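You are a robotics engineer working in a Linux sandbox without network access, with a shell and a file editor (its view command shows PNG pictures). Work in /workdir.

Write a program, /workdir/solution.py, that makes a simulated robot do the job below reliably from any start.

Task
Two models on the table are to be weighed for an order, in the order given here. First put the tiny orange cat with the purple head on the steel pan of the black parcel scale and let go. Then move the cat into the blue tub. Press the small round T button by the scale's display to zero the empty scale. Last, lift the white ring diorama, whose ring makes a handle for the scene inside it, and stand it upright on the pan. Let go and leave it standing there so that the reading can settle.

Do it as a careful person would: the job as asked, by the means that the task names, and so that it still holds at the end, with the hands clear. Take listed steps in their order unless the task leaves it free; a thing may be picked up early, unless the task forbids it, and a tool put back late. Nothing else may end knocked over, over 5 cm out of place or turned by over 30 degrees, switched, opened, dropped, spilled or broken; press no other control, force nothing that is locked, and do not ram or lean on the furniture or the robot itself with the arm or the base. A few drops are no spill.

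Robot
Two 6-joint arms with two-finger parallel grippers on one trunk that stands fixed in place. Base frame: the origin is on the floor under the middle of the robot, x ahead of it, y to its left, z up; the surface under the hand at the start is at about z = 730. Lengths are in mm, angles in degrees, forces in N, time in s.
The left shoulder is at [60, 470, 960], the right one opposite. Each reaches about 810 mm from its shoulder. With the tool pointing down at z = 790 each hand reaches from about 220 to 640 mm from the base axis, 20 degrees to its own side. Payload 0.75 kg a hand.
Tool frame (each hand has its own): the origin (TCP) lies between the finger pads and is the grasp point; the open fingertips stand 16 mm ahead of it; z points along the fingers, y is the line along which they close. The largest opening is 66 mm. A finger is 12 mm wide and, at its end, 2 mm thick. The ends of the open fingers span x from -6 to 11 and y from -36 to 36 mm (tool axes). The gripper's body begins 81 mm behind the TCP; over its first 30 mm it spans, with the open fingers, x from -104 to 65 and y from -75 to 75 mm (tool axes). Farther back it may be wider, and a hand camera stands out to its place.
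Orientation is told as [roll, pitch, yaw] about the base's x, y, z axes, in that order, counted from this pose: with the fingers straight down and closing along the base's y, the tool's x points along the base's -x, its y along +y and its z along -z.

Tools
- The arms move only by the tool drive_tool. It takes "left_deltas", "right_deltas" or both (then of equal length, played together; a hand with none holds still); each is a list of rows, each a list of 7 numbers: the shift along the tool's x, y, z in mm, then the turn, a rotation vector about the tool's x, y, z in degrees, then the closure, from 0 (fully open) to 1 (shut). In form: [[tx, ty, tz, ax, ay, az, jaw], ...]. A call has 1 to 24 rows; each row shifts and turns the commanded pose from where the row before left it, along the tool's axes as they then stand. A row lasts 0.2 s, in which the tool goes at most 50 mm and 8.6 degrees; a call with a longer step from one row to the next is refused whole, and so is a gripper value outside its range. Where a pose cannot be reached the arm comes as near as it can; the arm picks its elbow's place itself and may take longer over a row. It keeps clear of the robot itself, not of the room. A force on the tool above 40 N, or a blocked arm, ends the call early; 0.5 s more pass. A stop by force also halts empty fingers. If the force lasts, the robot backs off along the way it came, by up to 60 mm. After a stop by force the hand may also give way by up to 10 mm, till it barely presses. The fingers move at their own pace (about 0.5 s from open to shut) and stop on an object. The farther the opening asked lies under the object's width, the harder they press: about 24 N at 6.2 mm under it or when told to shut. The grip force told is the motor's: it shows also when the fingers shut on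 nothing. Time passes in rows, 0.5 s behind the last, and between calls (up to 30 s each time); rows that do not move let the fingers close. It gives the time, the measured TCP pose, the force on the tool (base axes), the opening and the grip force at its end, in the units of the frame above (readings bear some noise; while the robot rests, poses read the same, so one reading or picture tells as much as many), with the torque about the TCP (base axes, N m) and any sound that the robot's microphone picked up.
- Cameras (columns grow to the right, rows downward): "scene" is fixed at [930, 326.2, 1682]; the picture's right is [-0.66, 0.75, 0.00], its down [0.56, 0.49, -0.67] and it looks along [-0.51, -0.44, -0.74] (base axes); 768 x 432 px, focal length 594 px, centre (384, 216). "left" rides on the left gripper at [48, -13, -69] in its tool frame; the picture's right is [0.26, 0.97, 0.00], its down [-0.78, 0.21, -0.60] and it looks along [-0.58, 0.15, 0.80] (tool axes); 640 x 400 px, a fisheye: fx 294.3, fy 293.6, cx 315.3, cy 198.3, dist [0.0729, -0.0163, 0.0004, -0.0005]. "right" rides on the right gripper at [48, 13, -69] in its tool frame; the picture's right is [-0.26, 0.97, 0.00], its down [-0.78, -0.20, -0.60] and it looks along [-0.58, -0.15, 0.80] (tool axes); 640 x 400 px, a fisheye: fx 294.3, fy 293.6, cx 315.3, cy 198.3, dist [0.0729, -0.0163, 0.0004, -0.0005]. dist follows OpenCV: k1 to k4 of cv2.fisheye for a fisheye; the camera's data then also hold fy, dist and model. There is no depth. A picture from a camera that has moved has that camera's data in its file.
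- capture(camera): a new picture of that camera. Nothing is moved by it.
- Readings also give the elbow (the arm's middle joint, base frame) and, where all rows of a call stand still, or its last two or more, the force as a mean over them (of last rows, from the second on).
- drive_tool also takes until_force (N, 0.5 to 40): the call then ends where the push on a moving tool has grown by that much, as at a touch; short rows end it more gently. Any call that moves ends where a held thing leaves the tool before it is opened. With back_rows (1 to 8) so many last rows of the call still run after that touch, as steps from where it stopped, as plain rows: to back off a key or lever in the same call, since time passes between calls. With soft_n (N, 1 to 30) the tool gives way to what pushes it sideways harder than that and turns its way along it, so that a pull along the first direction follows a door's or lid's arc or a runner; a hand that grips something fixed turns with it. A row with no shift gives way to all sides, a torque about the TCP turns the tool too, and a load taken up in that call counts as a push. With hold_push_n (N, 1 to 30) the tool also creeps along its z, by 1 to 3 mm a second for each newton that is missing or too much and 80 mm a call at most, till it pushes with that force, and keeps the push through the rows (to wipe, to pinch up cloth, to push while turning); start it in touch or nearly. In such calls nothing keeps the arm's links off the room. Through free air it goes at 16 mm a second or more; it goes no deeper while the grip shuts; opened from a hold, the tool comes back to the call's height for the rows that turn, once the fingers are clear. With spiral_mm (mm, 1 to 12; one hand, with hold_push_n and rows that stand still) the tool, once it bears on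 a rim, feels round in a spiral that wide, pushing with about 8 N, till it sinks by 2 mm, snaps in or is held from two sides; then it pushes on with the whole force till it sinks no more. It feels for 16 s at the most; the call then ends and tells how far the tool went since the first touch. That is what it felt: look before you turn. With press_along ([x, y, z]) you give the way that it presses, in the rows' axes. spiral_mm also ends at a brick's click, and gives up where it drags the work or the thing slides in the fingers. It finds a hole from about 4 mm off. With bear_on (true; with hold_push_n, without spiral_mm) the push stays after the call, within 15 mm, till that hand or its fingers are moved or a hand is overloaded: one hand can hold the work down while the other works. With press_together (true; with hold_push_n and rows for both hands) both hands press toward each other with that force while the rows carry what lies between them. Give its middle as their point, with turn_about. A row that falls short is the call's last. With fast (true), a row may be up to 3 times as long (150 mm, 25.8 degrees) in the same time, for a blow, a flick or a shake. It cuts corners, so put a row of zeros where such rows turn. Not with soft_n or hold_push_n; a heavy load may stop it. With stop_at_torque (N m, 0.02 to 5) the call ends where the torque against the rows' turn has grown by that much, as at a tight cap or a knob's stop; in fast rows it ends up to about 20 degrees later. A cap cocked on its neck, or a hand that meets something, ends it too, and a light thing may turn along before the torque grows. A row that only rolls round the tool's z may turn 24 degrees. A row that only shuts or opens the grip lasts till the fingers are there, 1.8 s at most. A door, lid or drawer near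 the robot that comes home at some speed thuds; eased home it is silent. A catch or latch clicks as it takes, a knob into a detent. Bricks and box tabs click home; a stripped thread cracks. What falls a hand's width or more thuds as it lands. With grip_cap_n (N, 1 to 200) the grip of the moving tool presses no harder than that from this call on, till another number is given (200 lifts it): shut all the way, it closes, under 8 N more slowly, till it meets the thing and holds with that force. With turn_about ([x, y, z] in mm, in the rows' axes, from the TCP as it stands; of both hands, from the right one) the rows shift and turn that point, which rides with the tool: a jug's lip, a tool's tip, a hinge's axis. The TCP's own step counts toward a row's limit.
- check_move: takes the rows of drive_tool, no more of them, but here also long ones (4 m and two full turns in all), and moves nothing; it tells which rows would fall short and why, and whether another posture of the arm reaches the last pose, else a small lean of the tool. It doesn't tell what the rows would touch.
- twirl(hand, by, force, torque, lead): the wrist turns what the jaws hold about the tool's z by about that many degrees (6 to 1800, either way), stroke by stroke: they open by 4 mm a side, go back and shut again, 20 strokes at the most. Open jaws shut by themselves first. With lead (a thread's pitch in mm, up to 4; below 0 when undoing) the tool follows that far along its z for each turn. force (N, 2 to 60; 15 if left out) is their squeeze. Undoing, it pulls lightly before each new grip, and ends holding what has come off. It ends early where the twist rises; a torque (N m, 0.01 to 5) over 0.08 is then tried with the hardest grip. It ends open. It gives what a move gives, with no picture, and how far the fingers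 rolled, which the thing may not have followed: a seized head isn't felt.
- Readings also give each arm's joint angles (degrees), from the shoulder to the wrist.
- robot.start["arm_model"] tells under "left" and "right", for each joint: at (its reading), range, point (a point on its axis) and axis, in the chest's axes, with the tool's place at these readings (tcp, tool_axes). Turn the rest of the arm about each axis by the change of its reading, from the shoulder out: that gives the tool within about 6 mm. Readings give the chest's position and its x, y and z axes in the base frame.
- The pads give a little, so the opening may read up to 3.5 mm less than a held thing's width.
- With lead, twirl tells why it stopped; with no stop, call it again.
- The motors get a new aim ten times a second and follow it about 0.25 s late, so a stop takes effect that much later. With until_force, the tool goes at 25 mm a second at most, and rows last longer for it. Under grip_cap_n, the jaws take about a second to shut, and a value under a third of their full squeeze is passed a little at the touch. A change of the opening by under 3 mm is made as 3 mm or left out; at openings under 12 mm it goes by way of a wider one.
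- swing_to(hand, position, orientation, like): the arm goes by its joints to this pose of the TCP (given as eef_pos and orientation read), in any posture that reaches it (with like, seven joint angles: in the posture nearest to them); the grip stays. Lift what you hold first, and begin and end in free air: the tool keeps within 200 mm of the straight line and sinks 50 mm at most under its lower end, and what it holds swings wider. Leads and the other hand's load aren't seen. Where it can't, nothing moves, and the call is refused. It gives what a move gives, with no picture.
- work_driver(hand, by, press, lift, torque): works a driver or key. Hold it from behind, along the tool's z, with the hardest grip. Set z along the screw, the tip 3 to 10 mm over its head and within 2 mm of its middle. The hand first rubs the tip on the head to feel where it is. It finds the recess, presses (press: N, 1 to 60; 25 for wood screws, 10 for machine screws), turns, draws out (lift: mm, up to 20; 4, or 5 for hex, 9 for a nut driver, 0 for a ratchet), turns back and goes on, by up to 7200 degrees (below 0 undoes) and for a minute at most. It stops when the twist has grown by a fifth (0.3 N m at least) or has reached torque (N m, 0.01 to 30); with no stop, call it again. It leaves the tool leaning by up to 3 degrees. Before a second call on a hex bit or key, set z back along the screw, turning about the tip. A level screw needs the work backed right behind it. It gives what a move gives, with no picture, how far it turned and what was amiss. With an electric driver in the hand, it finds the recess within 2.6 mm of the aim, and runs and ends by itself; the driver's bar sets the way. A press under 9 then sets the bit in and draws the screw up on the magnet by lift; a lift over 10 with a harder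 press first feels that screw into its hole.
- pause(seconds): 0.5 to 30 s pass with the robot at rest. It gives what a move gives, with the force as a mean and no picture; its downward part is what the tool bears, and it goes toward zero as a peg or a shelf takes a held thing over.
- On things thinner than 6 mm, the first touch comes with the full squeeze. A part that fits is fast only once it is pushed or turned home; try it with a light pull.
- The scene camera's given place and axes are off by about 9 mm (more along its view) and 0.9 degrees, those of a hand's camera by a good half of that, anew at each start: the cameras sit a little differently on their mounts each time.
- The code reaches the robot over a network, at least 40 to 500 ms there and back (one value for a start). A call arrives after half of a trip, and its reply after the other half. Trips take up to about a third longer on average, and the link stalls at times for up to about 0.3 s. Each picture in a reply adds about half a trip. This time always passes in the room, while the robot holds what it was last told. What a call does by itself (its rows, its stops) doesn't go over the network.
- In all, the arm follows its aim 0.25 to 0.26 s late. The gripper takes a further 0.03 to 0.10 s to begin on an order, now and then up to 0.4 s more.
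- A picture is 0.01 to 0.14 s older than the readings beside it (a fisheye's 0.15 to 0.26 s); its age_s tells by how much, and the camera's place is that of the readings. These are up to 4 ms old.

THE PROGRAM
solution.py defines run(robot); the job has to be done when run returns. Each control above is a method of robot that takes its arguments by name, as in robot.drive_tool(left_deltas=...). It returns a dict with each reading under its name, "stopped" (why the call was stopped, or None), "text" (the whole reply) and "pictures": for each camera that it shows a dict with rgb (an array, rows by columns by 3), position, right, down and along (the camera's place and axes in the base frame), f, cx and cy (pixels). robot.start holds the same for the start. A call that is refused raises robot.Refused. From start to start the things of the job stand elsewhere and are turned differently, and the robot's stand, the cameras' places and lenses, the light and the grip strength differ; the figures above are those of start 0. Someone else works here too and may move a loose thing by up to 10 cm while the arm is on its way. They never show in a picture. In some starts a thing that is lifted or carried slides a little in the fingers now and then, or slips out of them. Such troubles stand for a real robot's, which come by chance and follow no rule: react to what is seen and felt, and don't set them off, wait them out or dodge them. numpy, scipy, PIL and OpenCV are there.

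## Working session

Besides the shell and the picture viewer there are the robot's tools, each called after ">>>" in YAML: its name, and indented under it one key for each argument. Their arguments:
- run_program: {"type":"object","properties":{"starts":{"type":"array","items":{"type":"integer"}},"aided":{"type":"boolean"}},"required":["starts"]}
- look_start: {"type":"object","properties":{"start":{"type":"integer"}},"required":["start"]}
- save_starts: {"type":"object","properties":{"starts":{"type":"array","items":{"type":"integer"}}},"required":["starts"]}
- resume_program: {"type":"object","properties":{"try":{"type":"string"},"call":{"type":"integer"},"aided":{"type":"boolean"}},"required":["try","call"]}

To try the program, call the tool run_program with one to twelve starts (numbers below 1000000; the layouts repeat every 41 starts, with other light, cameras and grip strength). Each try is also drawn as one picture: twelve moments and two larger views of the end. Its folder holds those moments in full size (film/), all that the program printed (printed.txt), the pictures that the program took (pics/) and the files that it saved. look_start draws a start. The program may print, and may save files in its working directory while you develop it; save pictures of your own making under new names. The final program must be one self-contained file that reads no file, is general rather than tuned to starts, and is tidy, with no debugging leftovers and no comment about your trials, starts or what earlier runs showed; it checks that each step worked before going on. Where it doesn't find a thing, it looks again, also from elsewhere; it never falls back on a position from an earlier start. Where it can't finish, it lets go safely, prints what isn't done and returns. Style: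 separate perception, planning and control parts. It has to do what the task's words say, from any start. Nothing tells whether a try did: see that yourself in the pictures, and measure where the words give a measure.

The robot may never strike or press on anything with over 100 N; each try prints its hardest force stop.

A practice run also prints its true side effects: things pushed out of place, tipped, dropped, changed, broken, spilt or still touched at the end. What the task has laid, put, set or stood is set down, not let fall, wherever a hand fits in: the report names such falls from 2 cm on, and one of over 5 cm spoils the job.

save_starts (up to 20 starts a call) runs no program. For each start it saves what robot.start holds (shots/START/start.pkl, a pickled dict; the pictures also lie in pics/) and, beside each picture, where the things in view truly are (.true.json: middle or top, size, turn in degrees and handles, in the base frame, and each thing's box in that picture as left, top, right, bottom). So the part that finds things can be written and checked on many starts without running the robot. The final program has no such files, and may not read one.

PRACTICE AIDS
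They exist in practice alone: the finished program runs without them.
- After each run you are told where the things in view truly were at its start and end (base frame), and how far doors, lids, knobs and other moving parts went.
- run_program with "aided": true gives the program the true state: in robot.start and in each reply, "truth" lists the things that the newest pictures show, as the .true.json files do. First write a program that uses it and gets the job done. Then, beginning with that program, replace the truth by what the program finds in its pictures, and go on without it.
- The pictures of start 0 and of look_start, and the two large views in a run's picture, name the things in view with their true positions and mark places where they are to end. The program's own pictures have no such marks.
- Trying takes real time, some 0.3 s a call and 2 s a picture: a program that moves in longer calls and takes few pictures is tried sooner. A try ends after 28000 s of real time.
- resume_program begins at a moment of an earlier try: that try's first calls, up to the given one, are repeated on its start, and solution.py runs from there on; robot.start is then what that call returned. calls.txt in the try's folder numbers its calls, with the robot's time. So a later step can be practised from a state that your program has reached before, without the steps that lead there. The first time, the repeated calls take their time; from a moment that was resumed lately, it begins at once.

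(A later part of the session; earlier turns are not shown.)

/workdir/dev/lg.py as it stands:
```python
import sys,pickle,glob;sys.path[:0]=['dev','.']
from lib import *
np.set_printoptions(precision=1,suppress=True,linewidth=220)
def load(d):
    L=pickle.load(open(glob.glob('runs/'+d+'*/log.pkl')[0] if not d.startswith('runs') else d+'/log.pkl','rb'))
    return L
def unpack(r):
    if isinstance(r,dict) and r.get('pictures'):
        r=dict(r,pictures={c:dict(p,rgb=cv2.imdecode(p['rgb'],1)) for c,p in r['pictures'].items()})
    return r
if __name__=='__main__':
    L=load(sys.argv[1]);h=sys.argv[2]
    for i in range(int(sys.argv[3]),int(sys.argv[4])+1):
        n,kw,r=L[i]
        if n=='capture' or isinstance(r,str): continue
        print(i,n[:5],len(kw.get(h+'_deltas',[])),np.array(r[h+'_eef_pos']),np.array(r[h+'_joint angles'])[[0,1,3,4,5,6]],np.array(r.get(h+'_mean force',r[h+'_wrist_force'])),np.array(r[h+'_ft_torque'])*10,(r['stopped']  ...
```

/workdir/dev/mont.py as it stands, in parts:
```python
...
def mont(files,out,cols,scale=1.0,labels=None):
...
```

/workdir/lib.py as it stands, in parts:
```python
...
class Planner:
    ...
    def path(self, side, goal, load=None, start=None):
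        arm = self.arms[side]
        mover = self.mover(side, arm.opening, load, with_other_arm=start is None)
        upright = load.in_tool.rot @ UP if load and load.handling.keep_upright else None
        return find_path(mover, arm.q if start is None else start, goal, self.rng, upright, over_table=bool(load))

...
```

View /workdir/runs/014_start132/film.png

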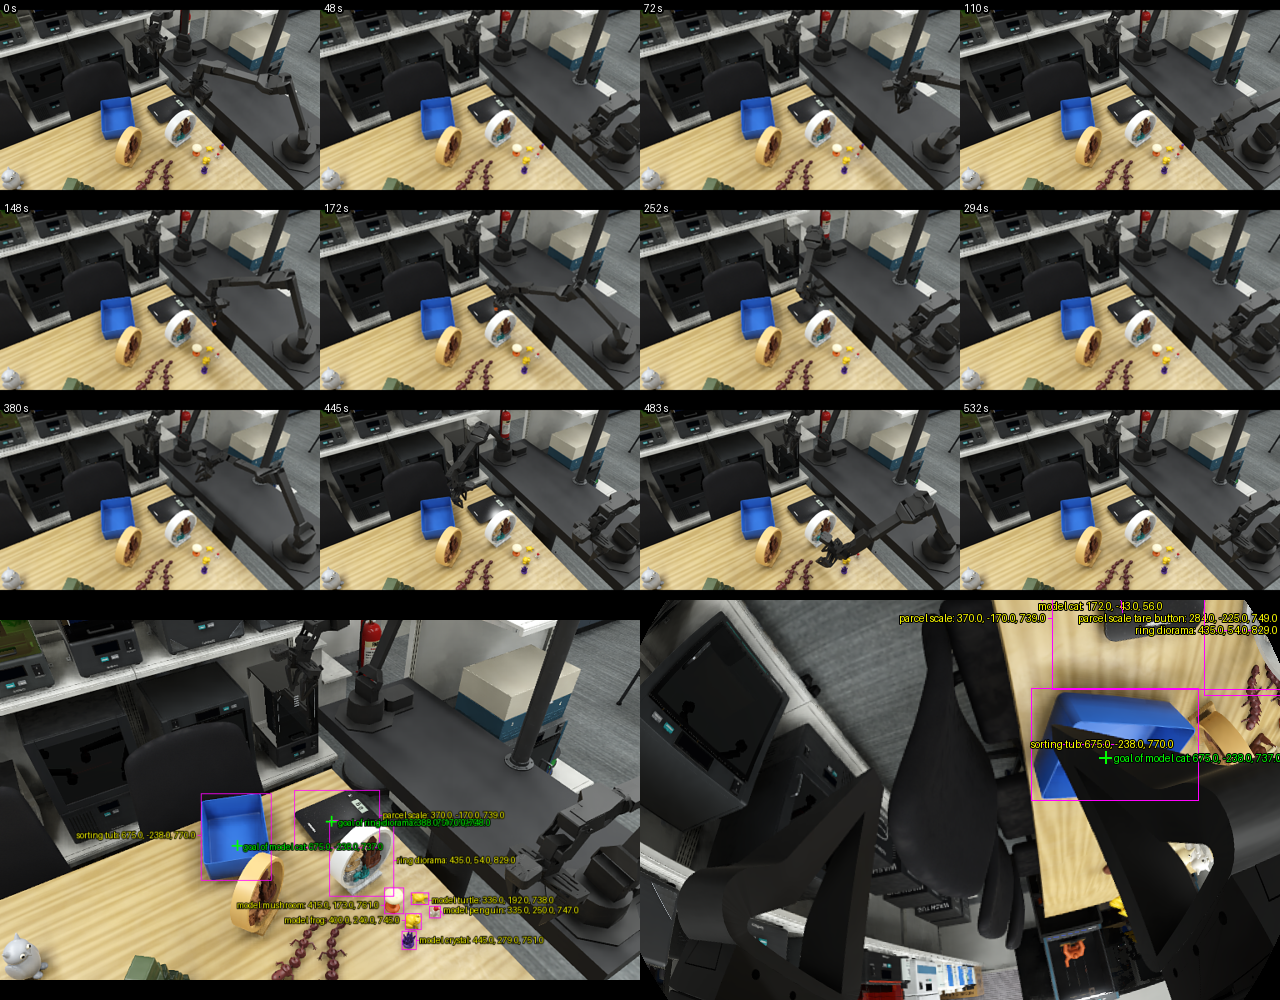

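View /workdir/runs/014_start133/film.png

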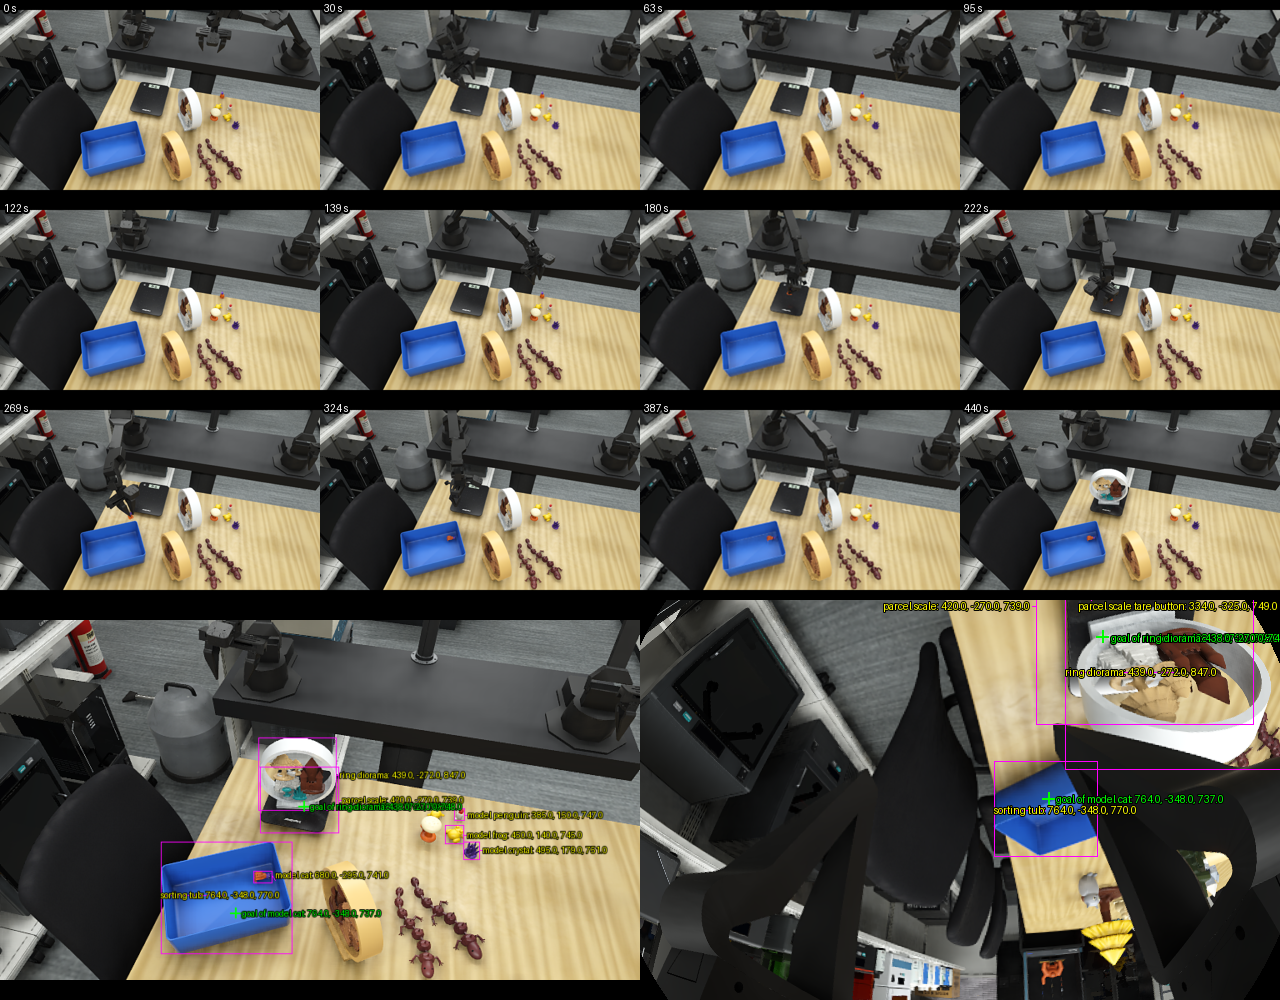

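```bash
cd /workdir && cat src/d_planning.py | head -330
```

```text
# ======================================================================================
# Planning: bodies and clearance
# ======================================================================================

STAND_FRONT, STAND_BELOW_SHOULDER = 185.0, 125.0
FURNITURE_GAP, FURNITURE_TOP = 90.0, TABLE_Z + 240.0


class Spheres(namedtuple("Spheres", "centre radius touching")):
    """A body as spheres. The touching ones are meant to come close to the surface under them."""

    @staticmethod
    def of(centres, radius, touching=False):
        centres = np.reshape(centres, (-1, 3)).astype(float)
        return Spheres(centres, np.full(len(centres), float(radius)), np.full(len(centres), touching))

    @staticmethod
    def join(parts):
        return Spheres(*(np.concatenate(column) for column in zip(*parts)))

    def placed(self, pose):
        return self._replace(centre=pose.apply(self.centre))


def hand_spheres(side, opening):
    parts, camera_y = [], 13 if side == "right" else -13
    for depth in (1.3, 6, 13, 22, 33, 46, 62):
        radius = (FINGER_TIP_THICKNESS + (FINGER_FLARE_Y[1] - FINGER_FLARE_Y[0]) * depth) / 2
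        back, front = (FINGER_TIP_X[i] + FINGER_FLARE_X[i] * depth for i in (0, 1))
        across = opening / 2 + FINGER_FLARE_Y[0] * depth + radius
        centres = grid_of([back + radius, front - radius], [-across, across], [FINGER_TIP_Z - depth])
        parts.append(Spheres.of(centres, radius, touching=depth < 30))
    knuckle = opening / 2 + 20
    return Spheres.join(parts + [
        Spheres.of(grid_of([-14, 14], [-knuckle, knuckle], [-55]), 16),
        Spheres.of(grid_of([-13, 13], [-60, -30, 0, 30, 60], [-80]), 17),
        Spheres.of([[52, camera_y, -76], [36, camera_y, -82]], 15),
        Spheres.of([[-84, -8, -96], [-84, 8, -96], [-50, 0, -104]], 27),
        Spheres.of(grid_of([0], [0], [-110, -135, -160, -185, -210]), 35)])


def ring_spheres():
    band = RING_MIDDLE + (RING_RADIUS - 8) * rot_y(np.arange(-135, 136, 15) * DEG)[..., 2]
    foot = grid_of([-51, -17, 17, 51], [-28, 0, 28], [4])
    return Spheres.join([Spheres.of(band + [0, side * (RING_HALF_WIDTH - 8), 0], 9) for side in (-1, 1)]
                        + [Spheres.of(foot, 4, touching=True)])


def box_distance(points, half):
    beyond = np.abs(points) - half
    return np.linalg.norm(np.maximum(beyond, 0), axis=-1) + np.minimum(beyond.max(-1), 0)


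def ring_distance(points):
    """With some room to spare, since the ring topples easily."""
    radial = np.hypot(points[..., 0], points[..., 2] - RING_MIDDLE[2])
    disc = box_distance(np.stack([radial, points[..., 1]], -1), [RING_RADIUS, RING_HALF_WIDTH + 4])
    return np.minimum(disc, box_distance(points - RING_FOOT_HALF[2] * UP, RING_FOOT_HALF))


def tub_wall_distance(points):
    height = np.clip(points[..., 2:], 0, TUB_HEIGHT)
    half = TUB_HALF - TUB_CORNER - TUB_TAPER * (1 - height / TUB_HEIGHT)
    wall = np.abs(box_distance(points[..., :2], half) - TUB_CORNER + 1.5) - 1.5
    return np.hypot(np.maximum(wall, 0), points[..., 2] - height[..., 0])


def scale_distance(points):
    return box_distance(points - SCALE_HEIGHT / 2 * UP, np.append(SCALE_HALF, SCALE_HEIGHT / 2))


class Room:
    """Everything that a hand has to keep clear of."""

    def __init__(self, things, ground, spheres, floor, stand_top):
        self.frames = {name: pose.inverse() for name, pose in things.items()}
        self.ground, self.spheres, self.floor, self.stand_top = ground, spheres, floor, stand_top

    def above_surfaces(self, points, touching):
        height = np.where(touching, np.inf, points[:, 2] - self.floor)
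        if "scale" in self.frames:
            on_top = touching & (points[:, 2] > TABLE_Z + SCALE_HEIGHT)
            height = np.minimum(height, np.where(on_top, np.inf, scale_distance(self.frames["scale"].apply(points))))
        return height

    def from_furniture(self, points):
        """Chairs may stand round the table, except on the robot's side."""
        outside = [FURNITURE_GAP - self.ground.beyond_table(points), points[:, 2] - FURNITURE_TOP,
                   self.ground.near_edge + 2 * FURNITURE_GAP - points[:, 0]]
        return np.linalg.norm(np.maximum(outside, 0), axis=0)

    def from_obstacles(self, points):
        stand = np.hypot(np.maximum(points[:, 0] - STAND_FRONT, 0), np.maximum(points[:, 2] - self.stand_top, 0))
        gaps = [stand, self.from_furniture(points), self.ground.clutter_distance(points)]
        gaps += [distance(self.frames[name].apply(points))
                 for name, distance in (("ring", ring_distance), ("tub", tub_wall_distance)) if name in self.frames]
        gaps += [np.linalg.norm(points - centre, axis=1) - radius for centre, radius, _ in zip(*self.spheres)]
        return np.min(gaps, axis=0)

    def clearance(self, centres, body, may_touch):
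        """The least gap of a body, for each set of places of its spheres."""
        points, shape = centres.reshape(-1, 3), centres.shape[:-1]
        touching = np.broadcast_to(body.touching & may_touch, shape).ravel()
        gaps = np.minimum(self.above_surfaces(points, touching), self.from_obstacles(points))
        return (gaps.reshape(shape) - body.radius).min(-1)


class Mover:
    """One arm with its true joint offsets, its fingers and its load, in a room.
    `shunned` lists the tool's poses at which something went wrong."""

    FOREARM = Spheres.of(grid_of([0], [0], np.arange(0, 290, 36)), 36)

    def __init__(self, side, chain, offsets, room, opening, load, shunned):
        self.side, self.chain, self.offsets, self.room, self.shunned = side, chain, offsets, room, shunned
        self.hand = Spheres.join([hand_spheres(side, opening)] + ([load] if load else []))
        self.body = Spheres.join([self.hand, self.FOREARM])

    def solve(self, tool, bend):
        """Joint readings that bring the tool to these true poses, and their slack."""
        true = self.chain.solve(tool.shifted(-self.offsets.base), bend)
        q = true - self.offsets.joints
        return q, np.minimum(self.chain.slack(q), self.chain.slack(true))

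    def tool(self, q):
        return self.chain.tool(q + self.offsets.joints).shifted(self.offsets.base)

    def centres(self, q):
        fore, _, tool = self.chain.links(q + self.offsets.joints)
        return np.concatenate([tool.apply(self.hand.centre), fore.apply(self.FOREARM.centre)], -2) + self.offsets.base

    def clearance(self, q, may_touch=False):
        return np.concatenate([np.zeros(0)] + [self.room.clearance(self.centres(q[i:i + 1000]), self.body, may_touch)
                                               for i in range(0, len(q), 1000)])


# ======================================================================================
# Planning: paths
# ======================================================================================

TRAVEL_MARGINS = (24.0, 15.0, 8.0)
JOINT_REACHES = np.array([550.0, 550.0, 400.0, 150.0, 200.0, 100.0])


def tool_turn(azimuth, tilt):
    """A tool whose fingers close level and lean from straight down towards the azimuth."""
    return rot_z(azimuth) @ rot_y(-np.asarray(tilt)) @ TOOL_DOWN


def azimuth_and_tilt(rot):
    azimuth = np.arctan2(-rot[..., 0, 1], rot[..., 1, 1])
    ahead = rot[..., 0, 2] * np.cos(azimuth) + rot[..., 1, 2] * np.sin(azimuth)
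    return azimuth, np.arctan2(ahead, -rot[..., 2, 2])


def sweep(change):
    """About how far the arm's parts travel for a change of the joints."""
    return np.linalg.norm(change * JOINT_REACHES, axis=-1)


def legs_of(path, longest):
    """A path cut into pieces of about equal length, each without its starting posture."""
    dense = np.vstack([np.linspace(a, b, int(sweep(b - a) / 10) + 2)[1:] for a, b in zip(path, path[1:])])
    return np.array_split(dense, int(np.ceil(10 * len(dense) / longest)))


def way_points(mover, start, goal, count, steady, rng):
    """Random postures around the way from start to goal. Steady ones keep the tool's tilt."""
    share = rng.uniform(-0.25, 1.25, (count, 1)).clip(0, 1)
    between = mover.tool(start + share * (goal - start))
    ends = mover.tool(np.array([start, goal]))
    azimuth, tilt = azimuth_and_tilt(between.rot)[0], azimuth_and_tilt(ends.rot)[1]
    tilt = tilt[0] + share[:, 0] * (tilt[1] - tilt[0])
    wander = rng.uniform(0, 1, count)
    azimuth = azimuth + wander * rng.normal(0, 35 * DEG, count)
    if not steady:
        tilt = tilt + wander * rng.normal(0, 20 * DEG, count)
    pos = ends.pos[0] + share * (ends.pos[1] - ends.pos[0])
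    pos[:, :2] += wander[:, None] * rng.normal(0, 90, (count, 2))
    pos[:, 2] += rng.uniform(0, 1, count) * np.maximum(TABLE_Z + 330 - pos[:, 2], 60)
    q, slack = mover.solve(Pose(tool_turn(azimuth, tilt), pos), rng.choice(np.sign([start[4], goal[4]]), count))
    return q[(slack > 0) & (q[:, 2] > min(start[2], goal[2], 35 * DEG) - 3 * DEG)]


def find_path(mover, start, goal, rng, upright=None, over_table=False):
    """Postures from start to goal whose straight joint moves stay clear, or None.
    `upright` is a direction in the tool's frame that has to stay vertical."""
    ends = np.array([start, goal])
    end_gaps = mover.clearance(ends)

    def free(q, margin):
        near_ends = np.maximum(end_gaps, 0)[:, None] - 1.5 + 0.12 * sweep(q - ends[:, None])
        good = mover.clearance(q) >= np.minimum(margin, near_ends.min(0))
        if upright is not None:
            good &= mover.tool(q).rot[:, 2] @ upright > np.cos(9 * DEG)
        return good

    for margin in TRAVEL_MARGINS:
        nodes = way_points(mover, start, goal, 900, upright is not None, rng)
        nodes = np.vstack([ends, nodes[free(nodes, margin)][:160]])
        length = sweep(nodes[:, None] - nodes) + 40
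        if over_table:
            outside = mover.room.ground.beyond_table(mover.tool(nodes).pos).clip(0, 40)
            length *= 1 + (outside[:, None] + outside) / 20
        checked = set()
        while len(checked) < 350:
            cost, before = dijkstra(length, indices=1, return_predecessors=True)
            if not np.isfinite(cost[0]):
                break
            route = [0]
            while route[-1] != 1:
                route.append(before[route[-1]])
            for a, b in zip(route, route[1:]):
                if (a, b) not in checked:
                    checked.add((a, b))
                    steps = int(sweep(nodes[b] - nodes[a]) / 12) + 3
                    if not free(np.linspace(nodes[a], nodes[b], steps), margin).all():
                        length[a, b] = length[b, a] = 0
                        break
            else:
                return nodes[route]
    return None


# ======================================================================================
# Planning: where and how to take a thing and to set it down
# ======================================================================================

HOVER = 50.0
FEELING_STEP, OVERTRAVEL = 3.0, 16.0
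LEAST_CLEARANCE = 5.0
FINGER_MIDDLE_X = 3.8
AZIMUTHS = np.arange(-180, 180, 10) * DEG

# One way to take hold of a thing. hold(tilts) gives the tool's poses in the frame of the anchor.
Handling = namedtuple("Handling", "thing anchor hold tilts body opening widths lift keep_upright cost")
Spots = namedtuple("Spots", "place cost")
# `relay` holds the spots on the table that the thing is bound for, if it doesn't go straight to its goal.
Transfer = namedtuple("Transfer", "handling side source goal cost relay")


class Stops(namedtuple("Stops", "spot place tilt q cost")):
    """Ways to hold a thing at a place (x, y, z, azimuth of the tool), with the arm's posture."""

    def pick(self, index):
        return Stops(*(column[index] for column in self))


def belly_hold(tilt):
    """The belly between the pads, as low as the finger tips may go."""
    turn, in_tool = tool_turn(0.0, tilt), np.array([FINGER_MIDDLE_X, 0, FINGER_TIP_Z - 6])
    corners = grid_of(FINGER_TIP_X, [0], [FINGER_TIP_Z]) - in_tool
    lowest = (turn[..., 2, :] @ corners.T).min(-1)
    return Pose(turn, (4.0 - lowest)[..., None] * UP - turn @ in_tool)


def head_hold(tilt):
    """The head between the pads: the cat hangs lower, so the hand needn't go as deep into the tub."""
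    turn, in_tool = tool_turn(0.0, tilt), np.array([FINGER_MIDDLE_X, 0, FINGER_TIP_Z - 9])
    return Pose(turn, (CAT_HEAD_HEIGHT - 1) * UP - turn @ in_tool)


def ring_hold(tilt):
    """The top of the band between the pads, across its width."""
    turn, in_tool = tool_turn(0.0, tilt), np.array([FINGER_MIDDLE_X - 1, 0, 0])
    return Pose(turn, RING_MIDDLE + (RING_RADIUS - RING_WALL / 2) * UP - turn @ in_tool)


def button_hold(tilt):
    """The middle of the shut finger tips on the button."""
    turn = tool_turn(0.0, tilt)
    return Pose(turn, -turn @ np.array([np.mean(FINGER_TIP_X), 0, FINGER_TIP_Z]))


BY_BELLY = Handling("cat", "cat", belly_hold, np.arange(-30, 51, 5) * DEG, Spheres.of([0, 0, 12], 12, touching=True),
                    opening=48.0, widths=(6.0, 30.0), lift=50.0, keep_upright=False, cost=0.0)
BY_HEAD = BY_BELLY._replace(anchor="head", hold=head_hold, body=Spheres.of([0, 0, 15], 15, touching=True), cost=10.0)
BY_BAND = Handling("ring", "ring", ring_hold, np.arange(-55, 66, 5) * DEG, ring_spheres(),
                   opening=FULL_OPENING, widths=(36.0, 52.0), lift=32.0, keep_upright=True, cost=0.0)
WITH_TIPS = Handling("scale", "scale", button_hold, np.arange(-20, 21, 10) * DEG, Spheres.of(4 * UP, 4, touching=True),
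                     opening=FULL_OPENING, widths=None, lift=HOVER, keep_upright=False, cost=0.0)


def spots_around(frame, offsets, azimuths, cost):
    """Places (x, y, z, azimuth): each offset in a thing's frame with each azimuth."""
    points = np.repeat(frame.apply(offsets), len(azimuths), 0)
    return Spots(np.column_stack([points, np.tile(azimuths, len(offsets))]), np.repeat(cost, len(azimuths)))


def pan_spots_for_cat(scale):
    offsets = grid_of(np.arange(-40, 41, 20), np.arange(-42, 43, 14), [0])
    return spots_around(scale, PAN_MIDDLE + offsets, AZIMUTHS, (offsets ** 2).sum(1) / 28 ** 2)


def pan_spots_for_ring(scale):
    offsets = grid_of([-8, 0, 8], [-14, -7, 0, 7, 14], [0])
    spots = spots_around(scale, PAN_MIDDLE + offsets, AZIMUTHS, (offsets ** 2).sum(1) / 8 ** 2)
    foot = (scale.inverse() @ standing(spots.place)).apply(grid_of([-1, 1], [-1, 1], [0]) * RING_FOOT_HALF)
    inside = (np.abs(foot - PAN_MIDDLE)[..., :2] < PAN_HALF - 3).all((1, 2))
    return Spots(spots.place[inside], spots.cost[inside])


def tub_spots(tub):
    """On the tub's floor or, where the hand doesn't fit that deep, as little above it as can be."""
    offsets = grid_of(np.arange(-54, 55, 18), np.arange(-88, 89, 22), [0, 7, 13, 19, 26, 33])
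    cost = 0.9 * offsets[:, 2] + 3 * np.maximum(offsets[:, 2] - 19, 0) + (offsets[:, :2] ** 2).sum(1) / 60 ** 2
    return spots_around(tub, offsets + TUB_FLOOR * UP, AZIMUTHS, cost)


def posture_cost(q, slack):
    """Twisted wrists, joints near their limits and a straight wrist cost something. So does a
    stretched arm, in which the joints' friction reads as a large force."""
    twist = (q[:, 3] / (70 * DEG)) ** 2 + (q[:, 5] / (130 * DEG)) ** 2
    shortfalls = [3 - slack / (2 * DEG), 2 - np.abs(q[:, 4]) / (12 * DEG),
                  (46 * DEG - q[:, 2]) / (5 * DEG), (35 * DEG - q[:, 2]) / (1.5 * DEG)]
    return twist + (np.maximum(shortfalls, 0) ** 2).sum(0)


def rate_stops(mover, handling, spots, tilts, along_fingers):
    """The ways in which a hand can hold a thing at the spots and rise from there, best first.
    With `along_fingers` it also has room to come in that way."""
    fits = mover.room.clearance(standing(spots.place).apply(handling.body.centre), handling.body, may_touch=True)
    index, tilt, bend = grid_of(np.flatnonzero(fits > LEAST_CLEARANCE), tilts, [-1, 1]).T
    index = index.astype(int)
    tool = standing(spots.place[index]) @ handling.hold(tilt)
    q, slack = mover.solve(tool, bend)
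    cost, strain = spots.cost[index] + (tilt / (22 * DEG)) ** 2, posture_cost(q, slack)
    for bad in mover.shunned:
```

```bash
cd /workdir && cat src/d_planning.py | tail -n +331; cat dev/rec.py
```

```text
        apart = ((tool.pos - bad.pos) ** 2).sum(1) / 50 ** 2 + ((tool.rot - bad.rot) ** 2).sum((1, 2)) / 0.3
        cost += 15 * np.exp(-apart)
    alive = np.argsort(np.where(slack > 0, cost + strain, np.inf))[:min((slack > 0).sum(), 30000)]
    legs = [tool.shifted(share * handling.lift * UP) for share in (0, 0.5, 1)]
    legs += [tool.backed(share * HOVER) for share in (0.5, 1) if along_fingers]
    gap = fits[index]
    for leg in legs:
        there, slack = mover.solve(leg.pick(alive), bend[alive])
        gap[alive] = np.minimum(gap[alive], mover.clearance(there, may_touch=True))
        strain[alive] = np.maximum(strain[alive], posture_cost(there, slack))
        alive = alive[(gap[alive] > LEAST_CLEARANCE) & (slack > 0) & (np.abs(there - q[alive]).max(1) < 30 * DEG)]
    cost += strain + 0.12 * np.maximum(20 - gap, 0) ** 2
    alive = alive[np.argsort(cost[alive])]
    return Stops(index[alive], spots.place[index[alive]], tilt[alive], q[alive], cost[alive])


def plan_transfers(mover, handling, sources, goals, relay):
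    """For each tilt the best way for one arm to take a thing from its source to a goal."""
    taken = rate_stops(mover, handling, sources, handling.tilts, along_fingers=True)
    set_down = rate_stops(mover, handling, goals, np.unique(taken.tilt), along_fingers=False)
    plans = []
    for tilt in np.unique(set_down.tilt):
        a, b = (np.flatnonzero(stops.tilt == tilt)[:200] for stops in (taken, set_down))
        total = taken.cost[a, None] + set_down.cost[b] + sweep(taken.q[a, None] - set_down.q[b]) / 150
        i, j = np.unravel_index(total.argmin(), total.shape)
        plans.append(Transfer(handling, mover.side, taken.pick(a[i]), set_down.pick(b[j]),
                              total.min() + handling.cost, relay))
    return plans


def relay_spots(movers, handling, spots, goals):
    """The spots from which some arm can bring the thing on to a goal, with the cost of that."""
    onward = np.full(len(spots.cost), np.inf)
    for mover in movers:
        set_down = rate_stops(mover, handling, goals, handling.tilts, along_fingers=False)
        tilts, first = np.unique(set_down.tilt, return_index=True)
        taken = rate_stops(mover, handling, spots, tilts, along_fingers=True)
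        np.minimum.at(onward, taken.spot, taken.cost + set_down.cost[first][np.searchsorted(tilts, taken.tilt)])
    alike = onward.reshape(-1, 2, len(AZIMUTHS) // 2)
    onward = np.broadcast_to(alike.min(1 if handling.keep_upright else (1, 2), keepdims=True), alike.shape).ravel()
    return Spots(spots.place[np.isfinite(onward)], onward[np.isfinite(onward)])


# ======================================================================================
# Planning: with what is known at the moment
# ======================================================================================

TALLEST_THING = 205.0
RELAY_COST, AWKWARD_COST = 15.0, 30.0

# A tool pose in the frame of a thing (None: the base), so that it follows what is learnt of that thing.
Aim = namedtuple("Aim", "side anchor tool bend")
Grip = namedtuple("Grip", "aim load")


class Load:
    """A thing in a hand, with its pose and shape in the tool's frame."""

    def __init__(self, handling, side, tilt, relay=None):
        self.handling, self.name, self.side, self.tilt, self.relay = handling, handling.thing, side, tilt, relay
        self.in_tool = handling.hold(np.array(tilt)).inverse()
        self.body = handling.body.placed(self.in_tool)
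        self.outline = self.in_tool.apply(HULLS[self.name])


class Planner:
    def __init__(self, sight, arms):
        self.sight, self.arms, self.rng = sight, arms, np.random.default_rng(0)
        self.floor, self.shunned = TABLE_Z + TALLEST_THING, {side: [] for side in SIDES}

    def trust_map(self):
        """Until now the hands kept above everything that might stand on the table."""
        self.floor = TABLE_Z

    def shun(self, aim):
        self.shunned[aim.side].append(self._frame(aim.anchor) @ aim.tool)

    def mover(self, side, opening, load=None, without=(), with_other_arm=False):
        sight, spheres = self.sight, [Spheres.of([], 0)]
        without = [*without, load.name] if load else without
        things = {name: pose for name, pose in sight.places().items() if name not in without}
        if "cat" in things:
            spheres.append(Spheres.of(sight.belief["cat"], 12))
        if with_other_arm:
            other, = set(SIDES) - {side}
            idle = self.mover(other, FULL_OPENING)
            bulky = idle.body.radius > 12
            spheres.append(Spheres(idle.centres(self.arms[other].q)[bulky], idle.body.radius[bulky] + 15,
                                   idle.body.touching[bulky]))
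        chain = self.arms[side].chain
        ground = sight.ground if self.floor > TABLE_Z else sight.mapped_ground()
        room = Room(things, ground, Spheres.join(spheres), self.floor, chain.shoulder[2] - STAND_BELOW_SHOULDER)
        return Mover(side, chain, sight.belief.offsets(side), room, opening, load and load.body, self.shunned[side])

    def _frame(self, anchor):
        return self.sight.pose(anchor) if anchor else standing([0, 0, 0, 0])

    def aim(self, side, anchor, handling, stop):
        tool = standing(stop.place) @ handling.hold(np.array(stop.tilt))
        return Aim(side, anchor, self._frame(anchor).inverse() @ tool, np.sign(stop.q[4]))

    def aim_here(self, side):
        q, offsets = self.arms[side].q, self.sight.belief.offsets(side)
        tool = self.arms[side].chain.tool(q + offsets.joints).shifted(offsets.base)
        return Aim(side, None, tool, np.sign(q[4] + offsets.joints[4]))

    def posture(self, aim, up=0.0, back=0.0):
        tool, offsets = (self._frame(aim.anchor) @ aim.tool).backed(back), self.sight.belief.offsets(aim.side)
        return self.arms[aim.side].chain.solve(tool.shifted(up * UP - offsets.base), aim.bend) - offsets.joints

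    def rest_posture(self, side):
        chain = self.arms[side].chain
        return chain.solve(Pose(tool_turn(0.0, 15 * DEG), chain.shoulder * [1, 0.96, 1] + [280, 0, 70]), 1)

    def path(self, side, goal, load=None, start=None):
        arm = self.arms[side]
        mover = self.mover(side, arm.opening, load, with_other_arm=start is None)
        upright = load.in_tool.rot @ UP if load and load.handling.keep_upright else None
        return find_path(mover, arm.q if start is None else start, goal, self.rng, upright, over_table=bool(load))

    def way_out(self, side, load=None):
        """A short move that gives a hand more room if it is close to something, else None."""
        arm, here = self.arms[side], self.aim_here(side)
        mover = self.mover(side, arm.opening, load)
        if mover.clearance(arm.q[None])[0] > TRAVEL_MARGINS[-1]:
            return None
        ways = [np.linspace(arm.q, self.posture(here, up, back), 6)[1:] for up, back in ((45, 0), (25, 25), (0, 45))]
        return max(ways, key=lambda way: mover.clearance(way).clip(None, 20).sum() - sweep(way[-1] - arm.q) / 20)

    def view(self, side, target, distances, count=5000):
        """A posture from which a hand's camera sees a point from a new side, with the table all round it."""
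        rng, mount, arm = self.rng, self.sight.belief.mount(side), self.arms[side]
        mover = self.mover(side, FULL_OPENING, with_other_arm=True)
        turn = tool_turn(rng.uniform(-np.pi, np.pi, count), rng.uniform(-25, 45, count) * DEG)
        line = (turn @ mount.rot @ unit(rng.uniform([-0.4, -0.4, 1], [0.4, -0.1, 1], (count, 3)))[..., None])[..., 0]
        eye = target - line * rng.uniform(*distances, (count, 1))
        q, slack = mover.solve(Pose(turn, eye - turn @ mount.pos), 1)
        alive = np.flatnonzero(slack > 0)
        alive = alive[mover.clearance(q[alive]) > TRAVEL_MARGINS[0]]
        if not alive.size:
            return None
        q, slack, turn, line, eye = q[alive], slack[alive], turn[alive], line[alive], eye[alive]
        on_the_way = np.linspace(target - 45 * line, eye, 30)
        blocked = mover.room.from_obstacles(on_the_way.reshape(-1, 3)).reshape(30, -1).min(0) < 4
        rays = Pose(turn @ mount.rot, 0 * eye).apply(unit(grid_of([-0.6, 0, 0.6], [-0.4, 0, 0.4], [1])))
        ground = eye[:, None] + rays * (eye[:, None, 2:] - TABLE_Z) / np.maximum(-rays[..., 2:], 1e-3)
        earlier = unit(target - np.reshape(self.sight.eyes[side], (-1, 3)))
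        sameness = np.exp((line @ earlier.T - 1) / (22 * DEG) ** 2).sum(1)
        cost = (posture_cost(q, slack) + sweep(q - arm.q) / 400 + 20 * blocked + 6 * sameness
                + 4 * (1 - in_work_area(ground).mean(1)) + np.linalg.norm(eye - target, axis=1) / 150)
        return q[cost.argmin()]

    def table_spots(self):
        """Places on the table where a thing may be put down in between."""
        points = grid_of(np.arange(250, 661, 30), np.arange(-250, 251, 30), [TABLE_Z])
        points = points[(self.sight.ground.beyond_table(points) < -25) & (self.sight.level(points) == TABLE_Z)]
        return spots_around(self._frame(None), points, AZIMUTHS, np.zeros(len(points)))

    def pick_up(self, name, goals):
        """The best grip with which to bring a thing to one of the goals, or None."""
        return self._first_with_path(self._ways_to_bring(name, goals, [name]))

    def ring_bars_the_way(self, name, goals):
        return name != "ring" and bool(self._ways_to_bring(name, goals, [name, "ring"]))

    def pick_up_ring_to_put_aside(self, goals):
        """The best grip with which to take the ring out of the way, still in reach of its goals, or None."""
        movers = [self.mover(side, BY_BAND.opening, without=["ring"]) for side in SIDES]
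        spots = relay_spots(movers, BY_BAND, self.table_spots(), goals)
        crowding = sum(np.exp(-(np.linalg.norm(spots.place[:, :3] - pose.pos, axis=1) / 190) ** 2)
                       for pose in self.sight.places().values())
        spots = spots._replace(cost=spots.cost + 100 * crowding)
        return self._first_with_path(self._transfers(movers, BY_BAND, spots, spots))

    def _ways_to_bring(self, name, goals, without):
        """Where no hand can do it with ease, the thing may first go to a spot where it can be taken in another way."""
        handlings = [BY_BAND] if name == "ring" else [BY_BELLY, BY_HEAD] if self.sight.cat_is_upright() else [BY_BELLY]
        movers = [self.mover(side, handlings[0].opening, without=without) for side in SIDES]
        plans = [plan for handling in handlings for plan in self._transfers(movers, handling, goals, None)]
        if min((plan.cost for plan in plans), default=np.inf) > AWKWARD_COST:
            for handling in handlings:
                relay = relay_spots(movers, handling, self.table_spots(), goals)
                plans += self._transfers(movers, handling, relay._replace(cost=relay.cost + RELAY_COST), relay)
        return plans

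    def _transfers(self, movers, handling, goals, relay):
        pose = self.sight.pose(handling.anchor)
        azimuths = pose.yaw + np.array([0, np.pi])
        if handling.thing == "cat":
            lengthwise = np.add.outer(azimuths, np.arange(-20, 21, 10) * DEG).ravel()
            azimuths = AZIMUTHS if self.sight.cat_is_upright() else lengthwise
        sources = spots_around(pose, np.zeros((1, 3)), azimuths, [0])
        return [plan for mover in movers for plan in plan_transfers(mover, handling, sources, goals, relay)]

    def _first_with_path(self, plans):
        for handling, side, source, goal, _, relay in sorted(plans, key=lambda plan: plan.cost)[:8]:
            aims = [self.aim(side, handling.anchor, handling, stop) for stop in (source, goal)]
            start, end = (self.posture(aim, up=handling.lift) for aim in aims)
            load = Load(handling, side, source.tilt, relay)
            if self.path(side, end, load, start) is not None:
                return Grip(aims[0], load)
        return None

    def set_down(self, load, anchor, spots):
        """The aim at which to let go of a load and the path to above it, or None."""
        handling = load.handling
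        mover = self.mover(load.side, handling.opening, without=[load.name])
        stops = rate_stops(mover, handling, spots, [load.tilt], along_fingers=False)
        ranking = np.argsort(stops.cost + sweep(stops.q - self.arms[load.side].q) / 150)
        for stop in map(stops.pick, ranking[:4]):
            aim = self.aim(load.side, anchor, handling, stop)
            path = self.path(load.side, self.posture(aim, up=handling.lift), load)
            if path is not None:
                return aim, path
        return None

    def descent(self, load, aim, start):
        """Postures straight down from `start` mm over an aim: until the load would be well inside the
        surface under it, or as far as the hand has room."""
        foot = (self._frame(aim.anchor) @ aim.tool @ load.in_tool).pos
        height = foot[2] - self.sight.level(foot)
        ups = np.arange(start, -height - OVERTRAVEL, -FEELING_STEP)
        postures = np.array([self.posture(aim, up=up) for up in ups])
        gaps = self.mover(load.side, load.handling.opening, load).clearance(postures, may_touch=True)
        tight = np.flatnonzero((gaps < LEAST_CLEARANCE / 2) & (ups < -1) & (ups > 1 - height))
        return postures[:tight[0]] if tight.size else postures

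    def press(self):
        """The aim at which a hand's shut fingers touch the button, or None."""
        spots = spots_around(self.sight.pose("scale"), BUTTON_TOP[None], AZIMUTHS, [0])
        options = [(side, rate_stops(self.mover(side, FULL_OPENING), WITH_TIPS, spots, WITH_TIPS.tilts, True))
                   for side in SIDES]
        options = [(side, stops.pick(0)) for side, stops in options if stops.cost.size]
        if not options:
            return None
        side, stop = min(options, key=lambda option: option[1].cost + (option[1].tilt / (6 * DEG)) ** 2)
        return self.aim(side, "scale", WITH_TIPS, stop)


# ---- development recorder
import pickle, time, traceback, functools
np.set_printoptions(precision=1, suppress=True, linewidth=220)
_LOG, _NOTES, _T0, _NOW = [], [], time.time(), dict(t=0, n=0, truth={})
def note(*a):
    _NOTES.append("[%d t%.0f] " % (_NOW["n"], _NOW["t"]) + " ".join(map(str, a)))
def _pack(r):
    r = dict(r)
    if r.get("pictures"):
        r["pictures"] = {c: dict(p, rgb=cv2.imencode(".png", np.asarray(p["rgb"]))[1]) for c, p in r["pictures"].items()}
    return r
class _Rec:
    def __init__(s, robot):
        s._r, s.start, s.Refused = robot, robot.start, robot.Refused
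        _LOG.append(("start", {}, _pack(robot.start)))
    def __getattr__(s, name):
        def call(**kw):
            _NOW["n"] += 1
            try:
                r = getattr(s._r, name)(**kw)
            except s.Refused as e:
                _LOG.append((name, kw, str(e))); note("REFUSED", name, e); raise
            _LOG.append((name, kw, _pack(r))); _NOW["t"] = r.get("time_s", _NOW["t"])
            if r.get("stopped"): note("STOPPED", r["stopped"])
            for line in r["text"].splitlines():
                if "sound" in line or "hear" in line: note("SOUND", line)
            if name == "capture": _NOW["truth"] = {t["name"]: t for t in reversed(r.get("truth") or [])}
            return r
        return call
_NAMES = dict(scale="parcel scale", ring="ring diorama", tub="sorting tub", cat="model cat")
def _trace(cls, name, after):
    f = getattr(cls, name)
    @functools.wraps(f)
    def g(s, *a, **k):
        t = time.time()
        try: r = f(s, *a, **k)
        except Setback as e:
            note("setback in", name, e); raise
        note(name, after(s, r, *a, **k), "(%.1fs)" % (time.time() - t) if cls is Planner else "")
        return r
    setattr(cls, name, g)
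def _seen(s, r, pic, held=None):
    out = pic.camera + " ff%d" % s.finger_fits.get(pic.camera, 0)
    for n in r:
        t = _NOW["truth"].get(_NAMES[n]); p = s.pose(n)
        out += " %s%s" % (n, "*" if len(s.sightings[n]) == 1 else "")
        out += str(p.pos[:2] - t["centre"][:2]) if t else str(p.pos[:2].round())
        if n == "cat": out += "" if s.cat_is_upright() else "LYING"
    return out
def _az(pl, aim):
    t = pl._frame(aim.anchor) @ aim.tool
    return "%s pos %s az/tilt %s q %s" % (aim.side, t.pos, np.array(azimuth_and_tilt(t.rot)) / DEG, pl.posture(aim) / DEG)
_trace(Sight, "digest", _seen)
_trace(Arm, "follow", lambda s, r, path, pace: "%s pace %d err %s F %s elbow %.0f w %.1f" % (s.side, pace, s.chain.tool(s.q).pos - s.chain.tool(np.atleast_2d(path)[-1]).pos, np.array(s.reply[s.side + "_wrist_force"]).round(), s.q[2] / DEG, s.opening))
_trace(Arm, "lower", lambda s, r, p: "%d steps, at %.1f of first, %.1f over last" % (len(p), _ho(s, p[0]), _ho(s, p[-1])))
_trace(Arm, "grip", lambda s, r, o, rows=1: "%s %d -> %.1f" % (s.side, o, s.opening))
for _n in ("pick_up", "pick_up_ring_to_put_aside"): _trace(Planner, _n, lambda s, r, *a: r and r[1].handling.anchor + " " + _az(s, r[0]) + (" RELAY" if r[1].relay else ""))
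_trace(Planner, "set_down", lambda s, r, *a: r and _az(s, r[0]) + " nodes %d" % len(r[1]))
_trace(Planner, "press", lambda s, r: r and _az(s, r))
_trace(Planner, "view", lambda s, r, side, t, d: "%s %s -> %s" % (side, t, None if r is None else r / DEG))
_trace(Planner, "path", lambda s, r, side, *a: "%s %s" % (side, "NONE" if r is None else len(r)))
_run = run
def run(robot):
    try:
        _run(_Rec(robot))
    except Exception:
        print(traceback.format_exc()[-1500:])
    finally:
        print("calls %d, pictures %d, t %.0f, real %.0f" % (_NOW["n"], sum(c[0] == "capture" for c in _LOG), _NOW["t"], time.time() - _T0))
        if not getattr(robot, "__dict__", {}).get("replay"):
            pickle.dump(_LOG, open("log.pkl", "wb")); open("notes.txt", "w").write("\n".join(_NOTES) + "\n")
_ho = Arm._height_over
def _height_over(s, q):
    r = _ho(s, q)
    if _NOW.get("ho") != _NOW["n"]: _NOW["ho"] = _NOW["n"]; note("   feel over %.1f z %.1f Fz %.1f" % (r, s.chain.tool(s.q).pos[2], s.reply[s.side + "_wrist_force"][2]))
    return r
Arm._height_over = _height_over
```

```bash
cd /workdir && sed -n 98,140p runs/014_start132/calls.txt | tr '\n' ';'; echo; ls runs/014_start132/pics/*.png | sed 's/.*\///' | tr '\n' ' '; echo; cat dev/mont.py; cat dev/rp.py; for s in 123 129; do ls runs/014_start$s/pics/*.png | sed 's/.*\///;s/.png//' | tr '\n' ' '; echo; done
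```

```text
98 256.4 s swing_to;99 262.0 s drive_tool;100 267.5 s drive_tool;101 269.4 s drive_tool;102 269.6 s capture;103 270.1 s capture;104 276.4 s drive_tool;105 278.7 s drive_tool;106 278.9 s capture;107 279.4 s capture;108 285.2 s drive_tool;109 290.7 s drive_tool;110 292.8 s drive_tool;111 294.4 s drive_tool;112 300.0 s drive_tool;113 305.6 s drive_tool;114 307.1 s drive_tool;115 307.3 s capture;116 308.1 s capture;117 314.1 s drive_tool;118 319.7 s drive_tool;119 322.0 s drive_tool;120 322.2 s capture;121 322.7 s capture;122 328.4 s drive_tool;123 334.0 s drive_tool;124 336.9 s drive_tool;125 342.9 s drive_tool;126 348.0 s drive_tool;127 348.2 s capture;128 349.1 s capture;129 355.5 s drive_tool;130 359.0 s drive_tool;131 359.2 s capture;132 360.2 s capture;133 366.1 s drive_tool;134 367.8 s drive_tool;135 373.4 s drive_tool;136 378.9 s drive_tool;137 380.2 s drive_tool;138 380.4 s capture;139 380.9 s capture;140 383.8 s drive_tool;
000_left.png 000_right.png 000_scene.png 008_right.png 012_right.png 015_right.png 019_right.png 024_left.png 027_left.png 032_left.png 036_left.png 042_left.png 046_left.png 049_left.png 050_scene.png 052_left.png 055_left.png 056_scene.png 058_left.png 059_scene.png 061_left.png 065_left.png 073_left.png 074_scene.png 076_left.png 077_scene.png 079_left.png 080_scene.png 082_left.png 097_left.png 104_right.png 109_right.png 111_right.png 114_right.png 116_right.png 129_right.png 130_scene.png 133_right.png 134_scene.png 143_left.png 144_scene.png 148_left.png 149_scene.png 156_right.png 157_scene.png 160_right.png 161_scene.png 168_left.png 169_scene.png 171_left.png 172_scene.png 176_left.png 177_scene.png 181_left.png 182_scene.png 188_right.png 189_scene.png 192_right.png 193_scene.png 198_left.png 199_scene.png 203_left.png 204_scene.png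 209_right.png 210_scene.png 214_right.png 215_scene.png 
import cv2,sys,numpy as np
def mont(files,out,cols,scale=1.0,labels=None):
    ims=[cv2.imread(f) if isinstance(f,str) else f for f in files]
    ims=[cv2.resize(i,None,fx=scale,fy=scale,interpolation=cv2.INTER_AREA if scale<1 else cv2.INTER_CUBIC) for i in ims]
    h=max(i.shape[0] for i in ims);w=max(i.shape[1] for i in ims)
    rows=(len(ims)+cols-1)//cols
    M=np.zeros((rows*h,cols*w,3),np.uint8)
    for k,i in enumerate(ims):
        r,c=divmod(k,cols);M[r*h:r*h+i.shape[0],c*w:c*w+i.shape[1]]=i
        if labels: cv2.putText(M,str(labels[k]),(c*w+4,r*h+18),0,0.6,(0,255,0),2)
    cv2.imwrite(out,M)
if __name__=='__main__':
    for a in (1,7):
        rows=[]
        for s in range(a,a+4):
            rows+=[f'shots/{s}/pics/000_{c}.png' for c in ('scene','left','right')]
        mont(rows,f'dev/m{a}.png',3,0.85,[f for f in rows])
# perception-only replay of a log
import sys;sys.path[:0]=['dev','.']
from lg import *
NAMES=dict(scale="parcel scale", ring="ring diorama", tub="sorting tub", cat="model cat")
class R: pass
def pictures(L):
    """yields (call, picture, held(name,side,tilt) or None, truth)"""
    st=unpack(L[0][2]);rb=R();rb.start=st
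    ch={h:Chain(st['arm_model'][h],np.array(st['chest position'])) for h in SIDES};arms={h:Arm(rb,h,ch[h]) for h in SIDES}
    mk=lambda c,r:Picture(c,r['pictures'][c],arms[c].q if c in arms else None,arms[c].opening if c in arms else None)
    tr=lambda r:{k:next((t for t in r.get('truth') or [] if t['name']==v),None) for k,v in NAMES.items()}
    S=Sight(ch,{h:tool_reading(st,h).inverse()@mk(h,st).read_pose for h in SIDES})
    yield S,arms
    for c in('scene',*SIDES): yield 0,mk(c,st),None,tr(st)
    held=None
    for i,(n,kw,r) in enumerate(L):
        if i==0 or isinstance(r,str): continue
        if n!='capture':
            for h in SIDES:
                arms[h]._read(r)
            hs=[h for h in SIDES if r[h+'_grasp_force']>8 and r[h+'_grip_width']>6]
            if hs and not held:
                h=hs[0];held=('cat' if arms[h].opening<32 else 'ring',h,azimuth_and_tilt(ch[h].tool(arms[h].q).rot)[1])
            if not hs: held=None
        else:
            r=unpack(r);yield i,mk(kw['camera'],r),held,tr(r)
000_left 000_right 000_scene 010_right 014_right 018_right 021_right 027_left 031_left 035_left 038_left 042_left 049_right 050_scene 052_right 053_scene 055_right 056_scene 058_right 059_scene 061_right 062_scene 064_right 067_right 076_right 080_right 082_right 097_right 101_right 103_right 105_right 115_right 118_right 137_right 142_right 143_scene 145_right 146_scene 148_right 149_scene 151_right 155_right 170_right 171_scene 173_right 175_right 177_right 179_right 193_left 198_right 199_scene 201_right 203_right 205_right 207_right 209_right 223_left 227_right 228_scene 230_right 232_right 234_right 236_right 239_right 246_right 247_scene 249_right 250_scene 261_right 
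000_left 000_right 000_scene 010_right 014_right 018_right 023_right 030_left 034_left 038_left 041_left 045_left 052_right 053_scene 055_right 056_scene 058_right 061_right 062_scene 064_right 068_right 076_right 078_right 091_right 095_right 097_right 099_right 111_right 112_scene 117_right 120_right 121_scene 123_right 125_right 127_right 133_right 142_right 143_scene 146_right 148_right 161_right 166_right 167_scene 169_right 171_right 172_scene 174_right 176_right 191_left 192_scene 194_left 195_scene 197_left 198_scene 200_left 201_scene 203_left 209_left 216_left 217_scene 219_left 220_scene 229_left 
```

```bash
cd /workdir && sed -n 66,100p runs/014_start132/calls.txt | tr '\n' ';'; python3 - <<'E'
import sys;sys.path[:0]=['dev']
from mont import mont
import json
f=['runs/014_start132/pics/%s.png'%n for n in '082_left 097_left 109_right 111_right 114_right 116_right'.split()]
mont(f,'dev/a.png',3,0.8,[x[-13:] for x in f])
for x in f: print(x,{k:v for k,v in json.load(open(x[:-3]+'json')).items() if k in('position','along','time_s','age_s')})
E
ls runs/014_start132/film; cat runs/014_start132/printed.txt
```

```text
66 173.4 s drive_tool;67 174.7 s drive_tool;68 176.0 s drive_tool;69 177.3 s drive_tool;70 178.7 s drive_tool;71 180.0 s drive_tool;72 181.3 s drive_tool;73 182.4 s drive_tool;74 184.7 s drive_tool;75 188.0 s drive_tool;76 188.2 s capture;77 194.3 s drive_tool;78 199.8 s drive_tool;79 205.8 s drive_tool;80 210.1 s drive_tool;81 210.3 s capture;82 213.9 s pause;83 219.2 s drive_tool;84 224.0 s drive_tool;85 224.2 s capture;86 229.2 s drive_tool;87 229.4 s capture;88 238.0 s drive_tool;89 238.2 s capture;90 241.9 s drive_tool;91 242.1 s capture;92 245.1 s drive_tool;93 246.8 s drive_tool;94 249.6 s drive_tool;95 251.8 s drive_tool;96 253.3 s drive_tool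;97 255.0 s drive_tool;98 256.4 s swing_to;99 262.0 s drive_tool;100 267.5 s drive_tool;runs/014_start132/pics/082_left.png {'position': [303.8, -58.6, 868.1], 'along': [0.5682, -0.7031, -0.4275], 'age_s': 0.171}
runs/014_start132/pics/097_left.png {'position': [305.1, -63.8, 872.0], 'along': [0.5724, -0.7089, -0.4121], 'age_s': 0.166}
runs/014_start132/pics/109_right.png {'position': [387.5, -134.2, 931.9], 'along': [0.1894, 0.3213, -0.9279], 'age_s': 0.203}
runs/014_start132/pics/111_right.png {'position': [427.9, -195.7, 889.5], 'along': [-0.4782, 0.6899, -0.5435], 'age_s': 0.186}
runs/014_start132/pics/114_right.png {'position': [423.1, -172.4, 828.7], 'along': [-0.9721, 0.1049, -0.2098], 'age_s': 0.197}
runs/014_start132/pics/116_right.png {'position': [407.4, -169.3, 808.5], 'along': [-0.9694, 0.1091, -0.2196], 'age_s': 0.194}
00_0s.png
01_48s.png
02_72s.png
03_110s.png
04_148s.png
05_172s.png
06_252s.png
07_294s.png
08_380s.png
09_445s.png
10_483s.png
11_532s.png
Trying again: the cat is not where it was
Trying again: stopped in row 6 (right hand): the held thing left the tool; the commanded pose is now the measured one
Not done (the cat can't be found): move the cat into the tub; zero the scale; stand the ring on the pan.
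```

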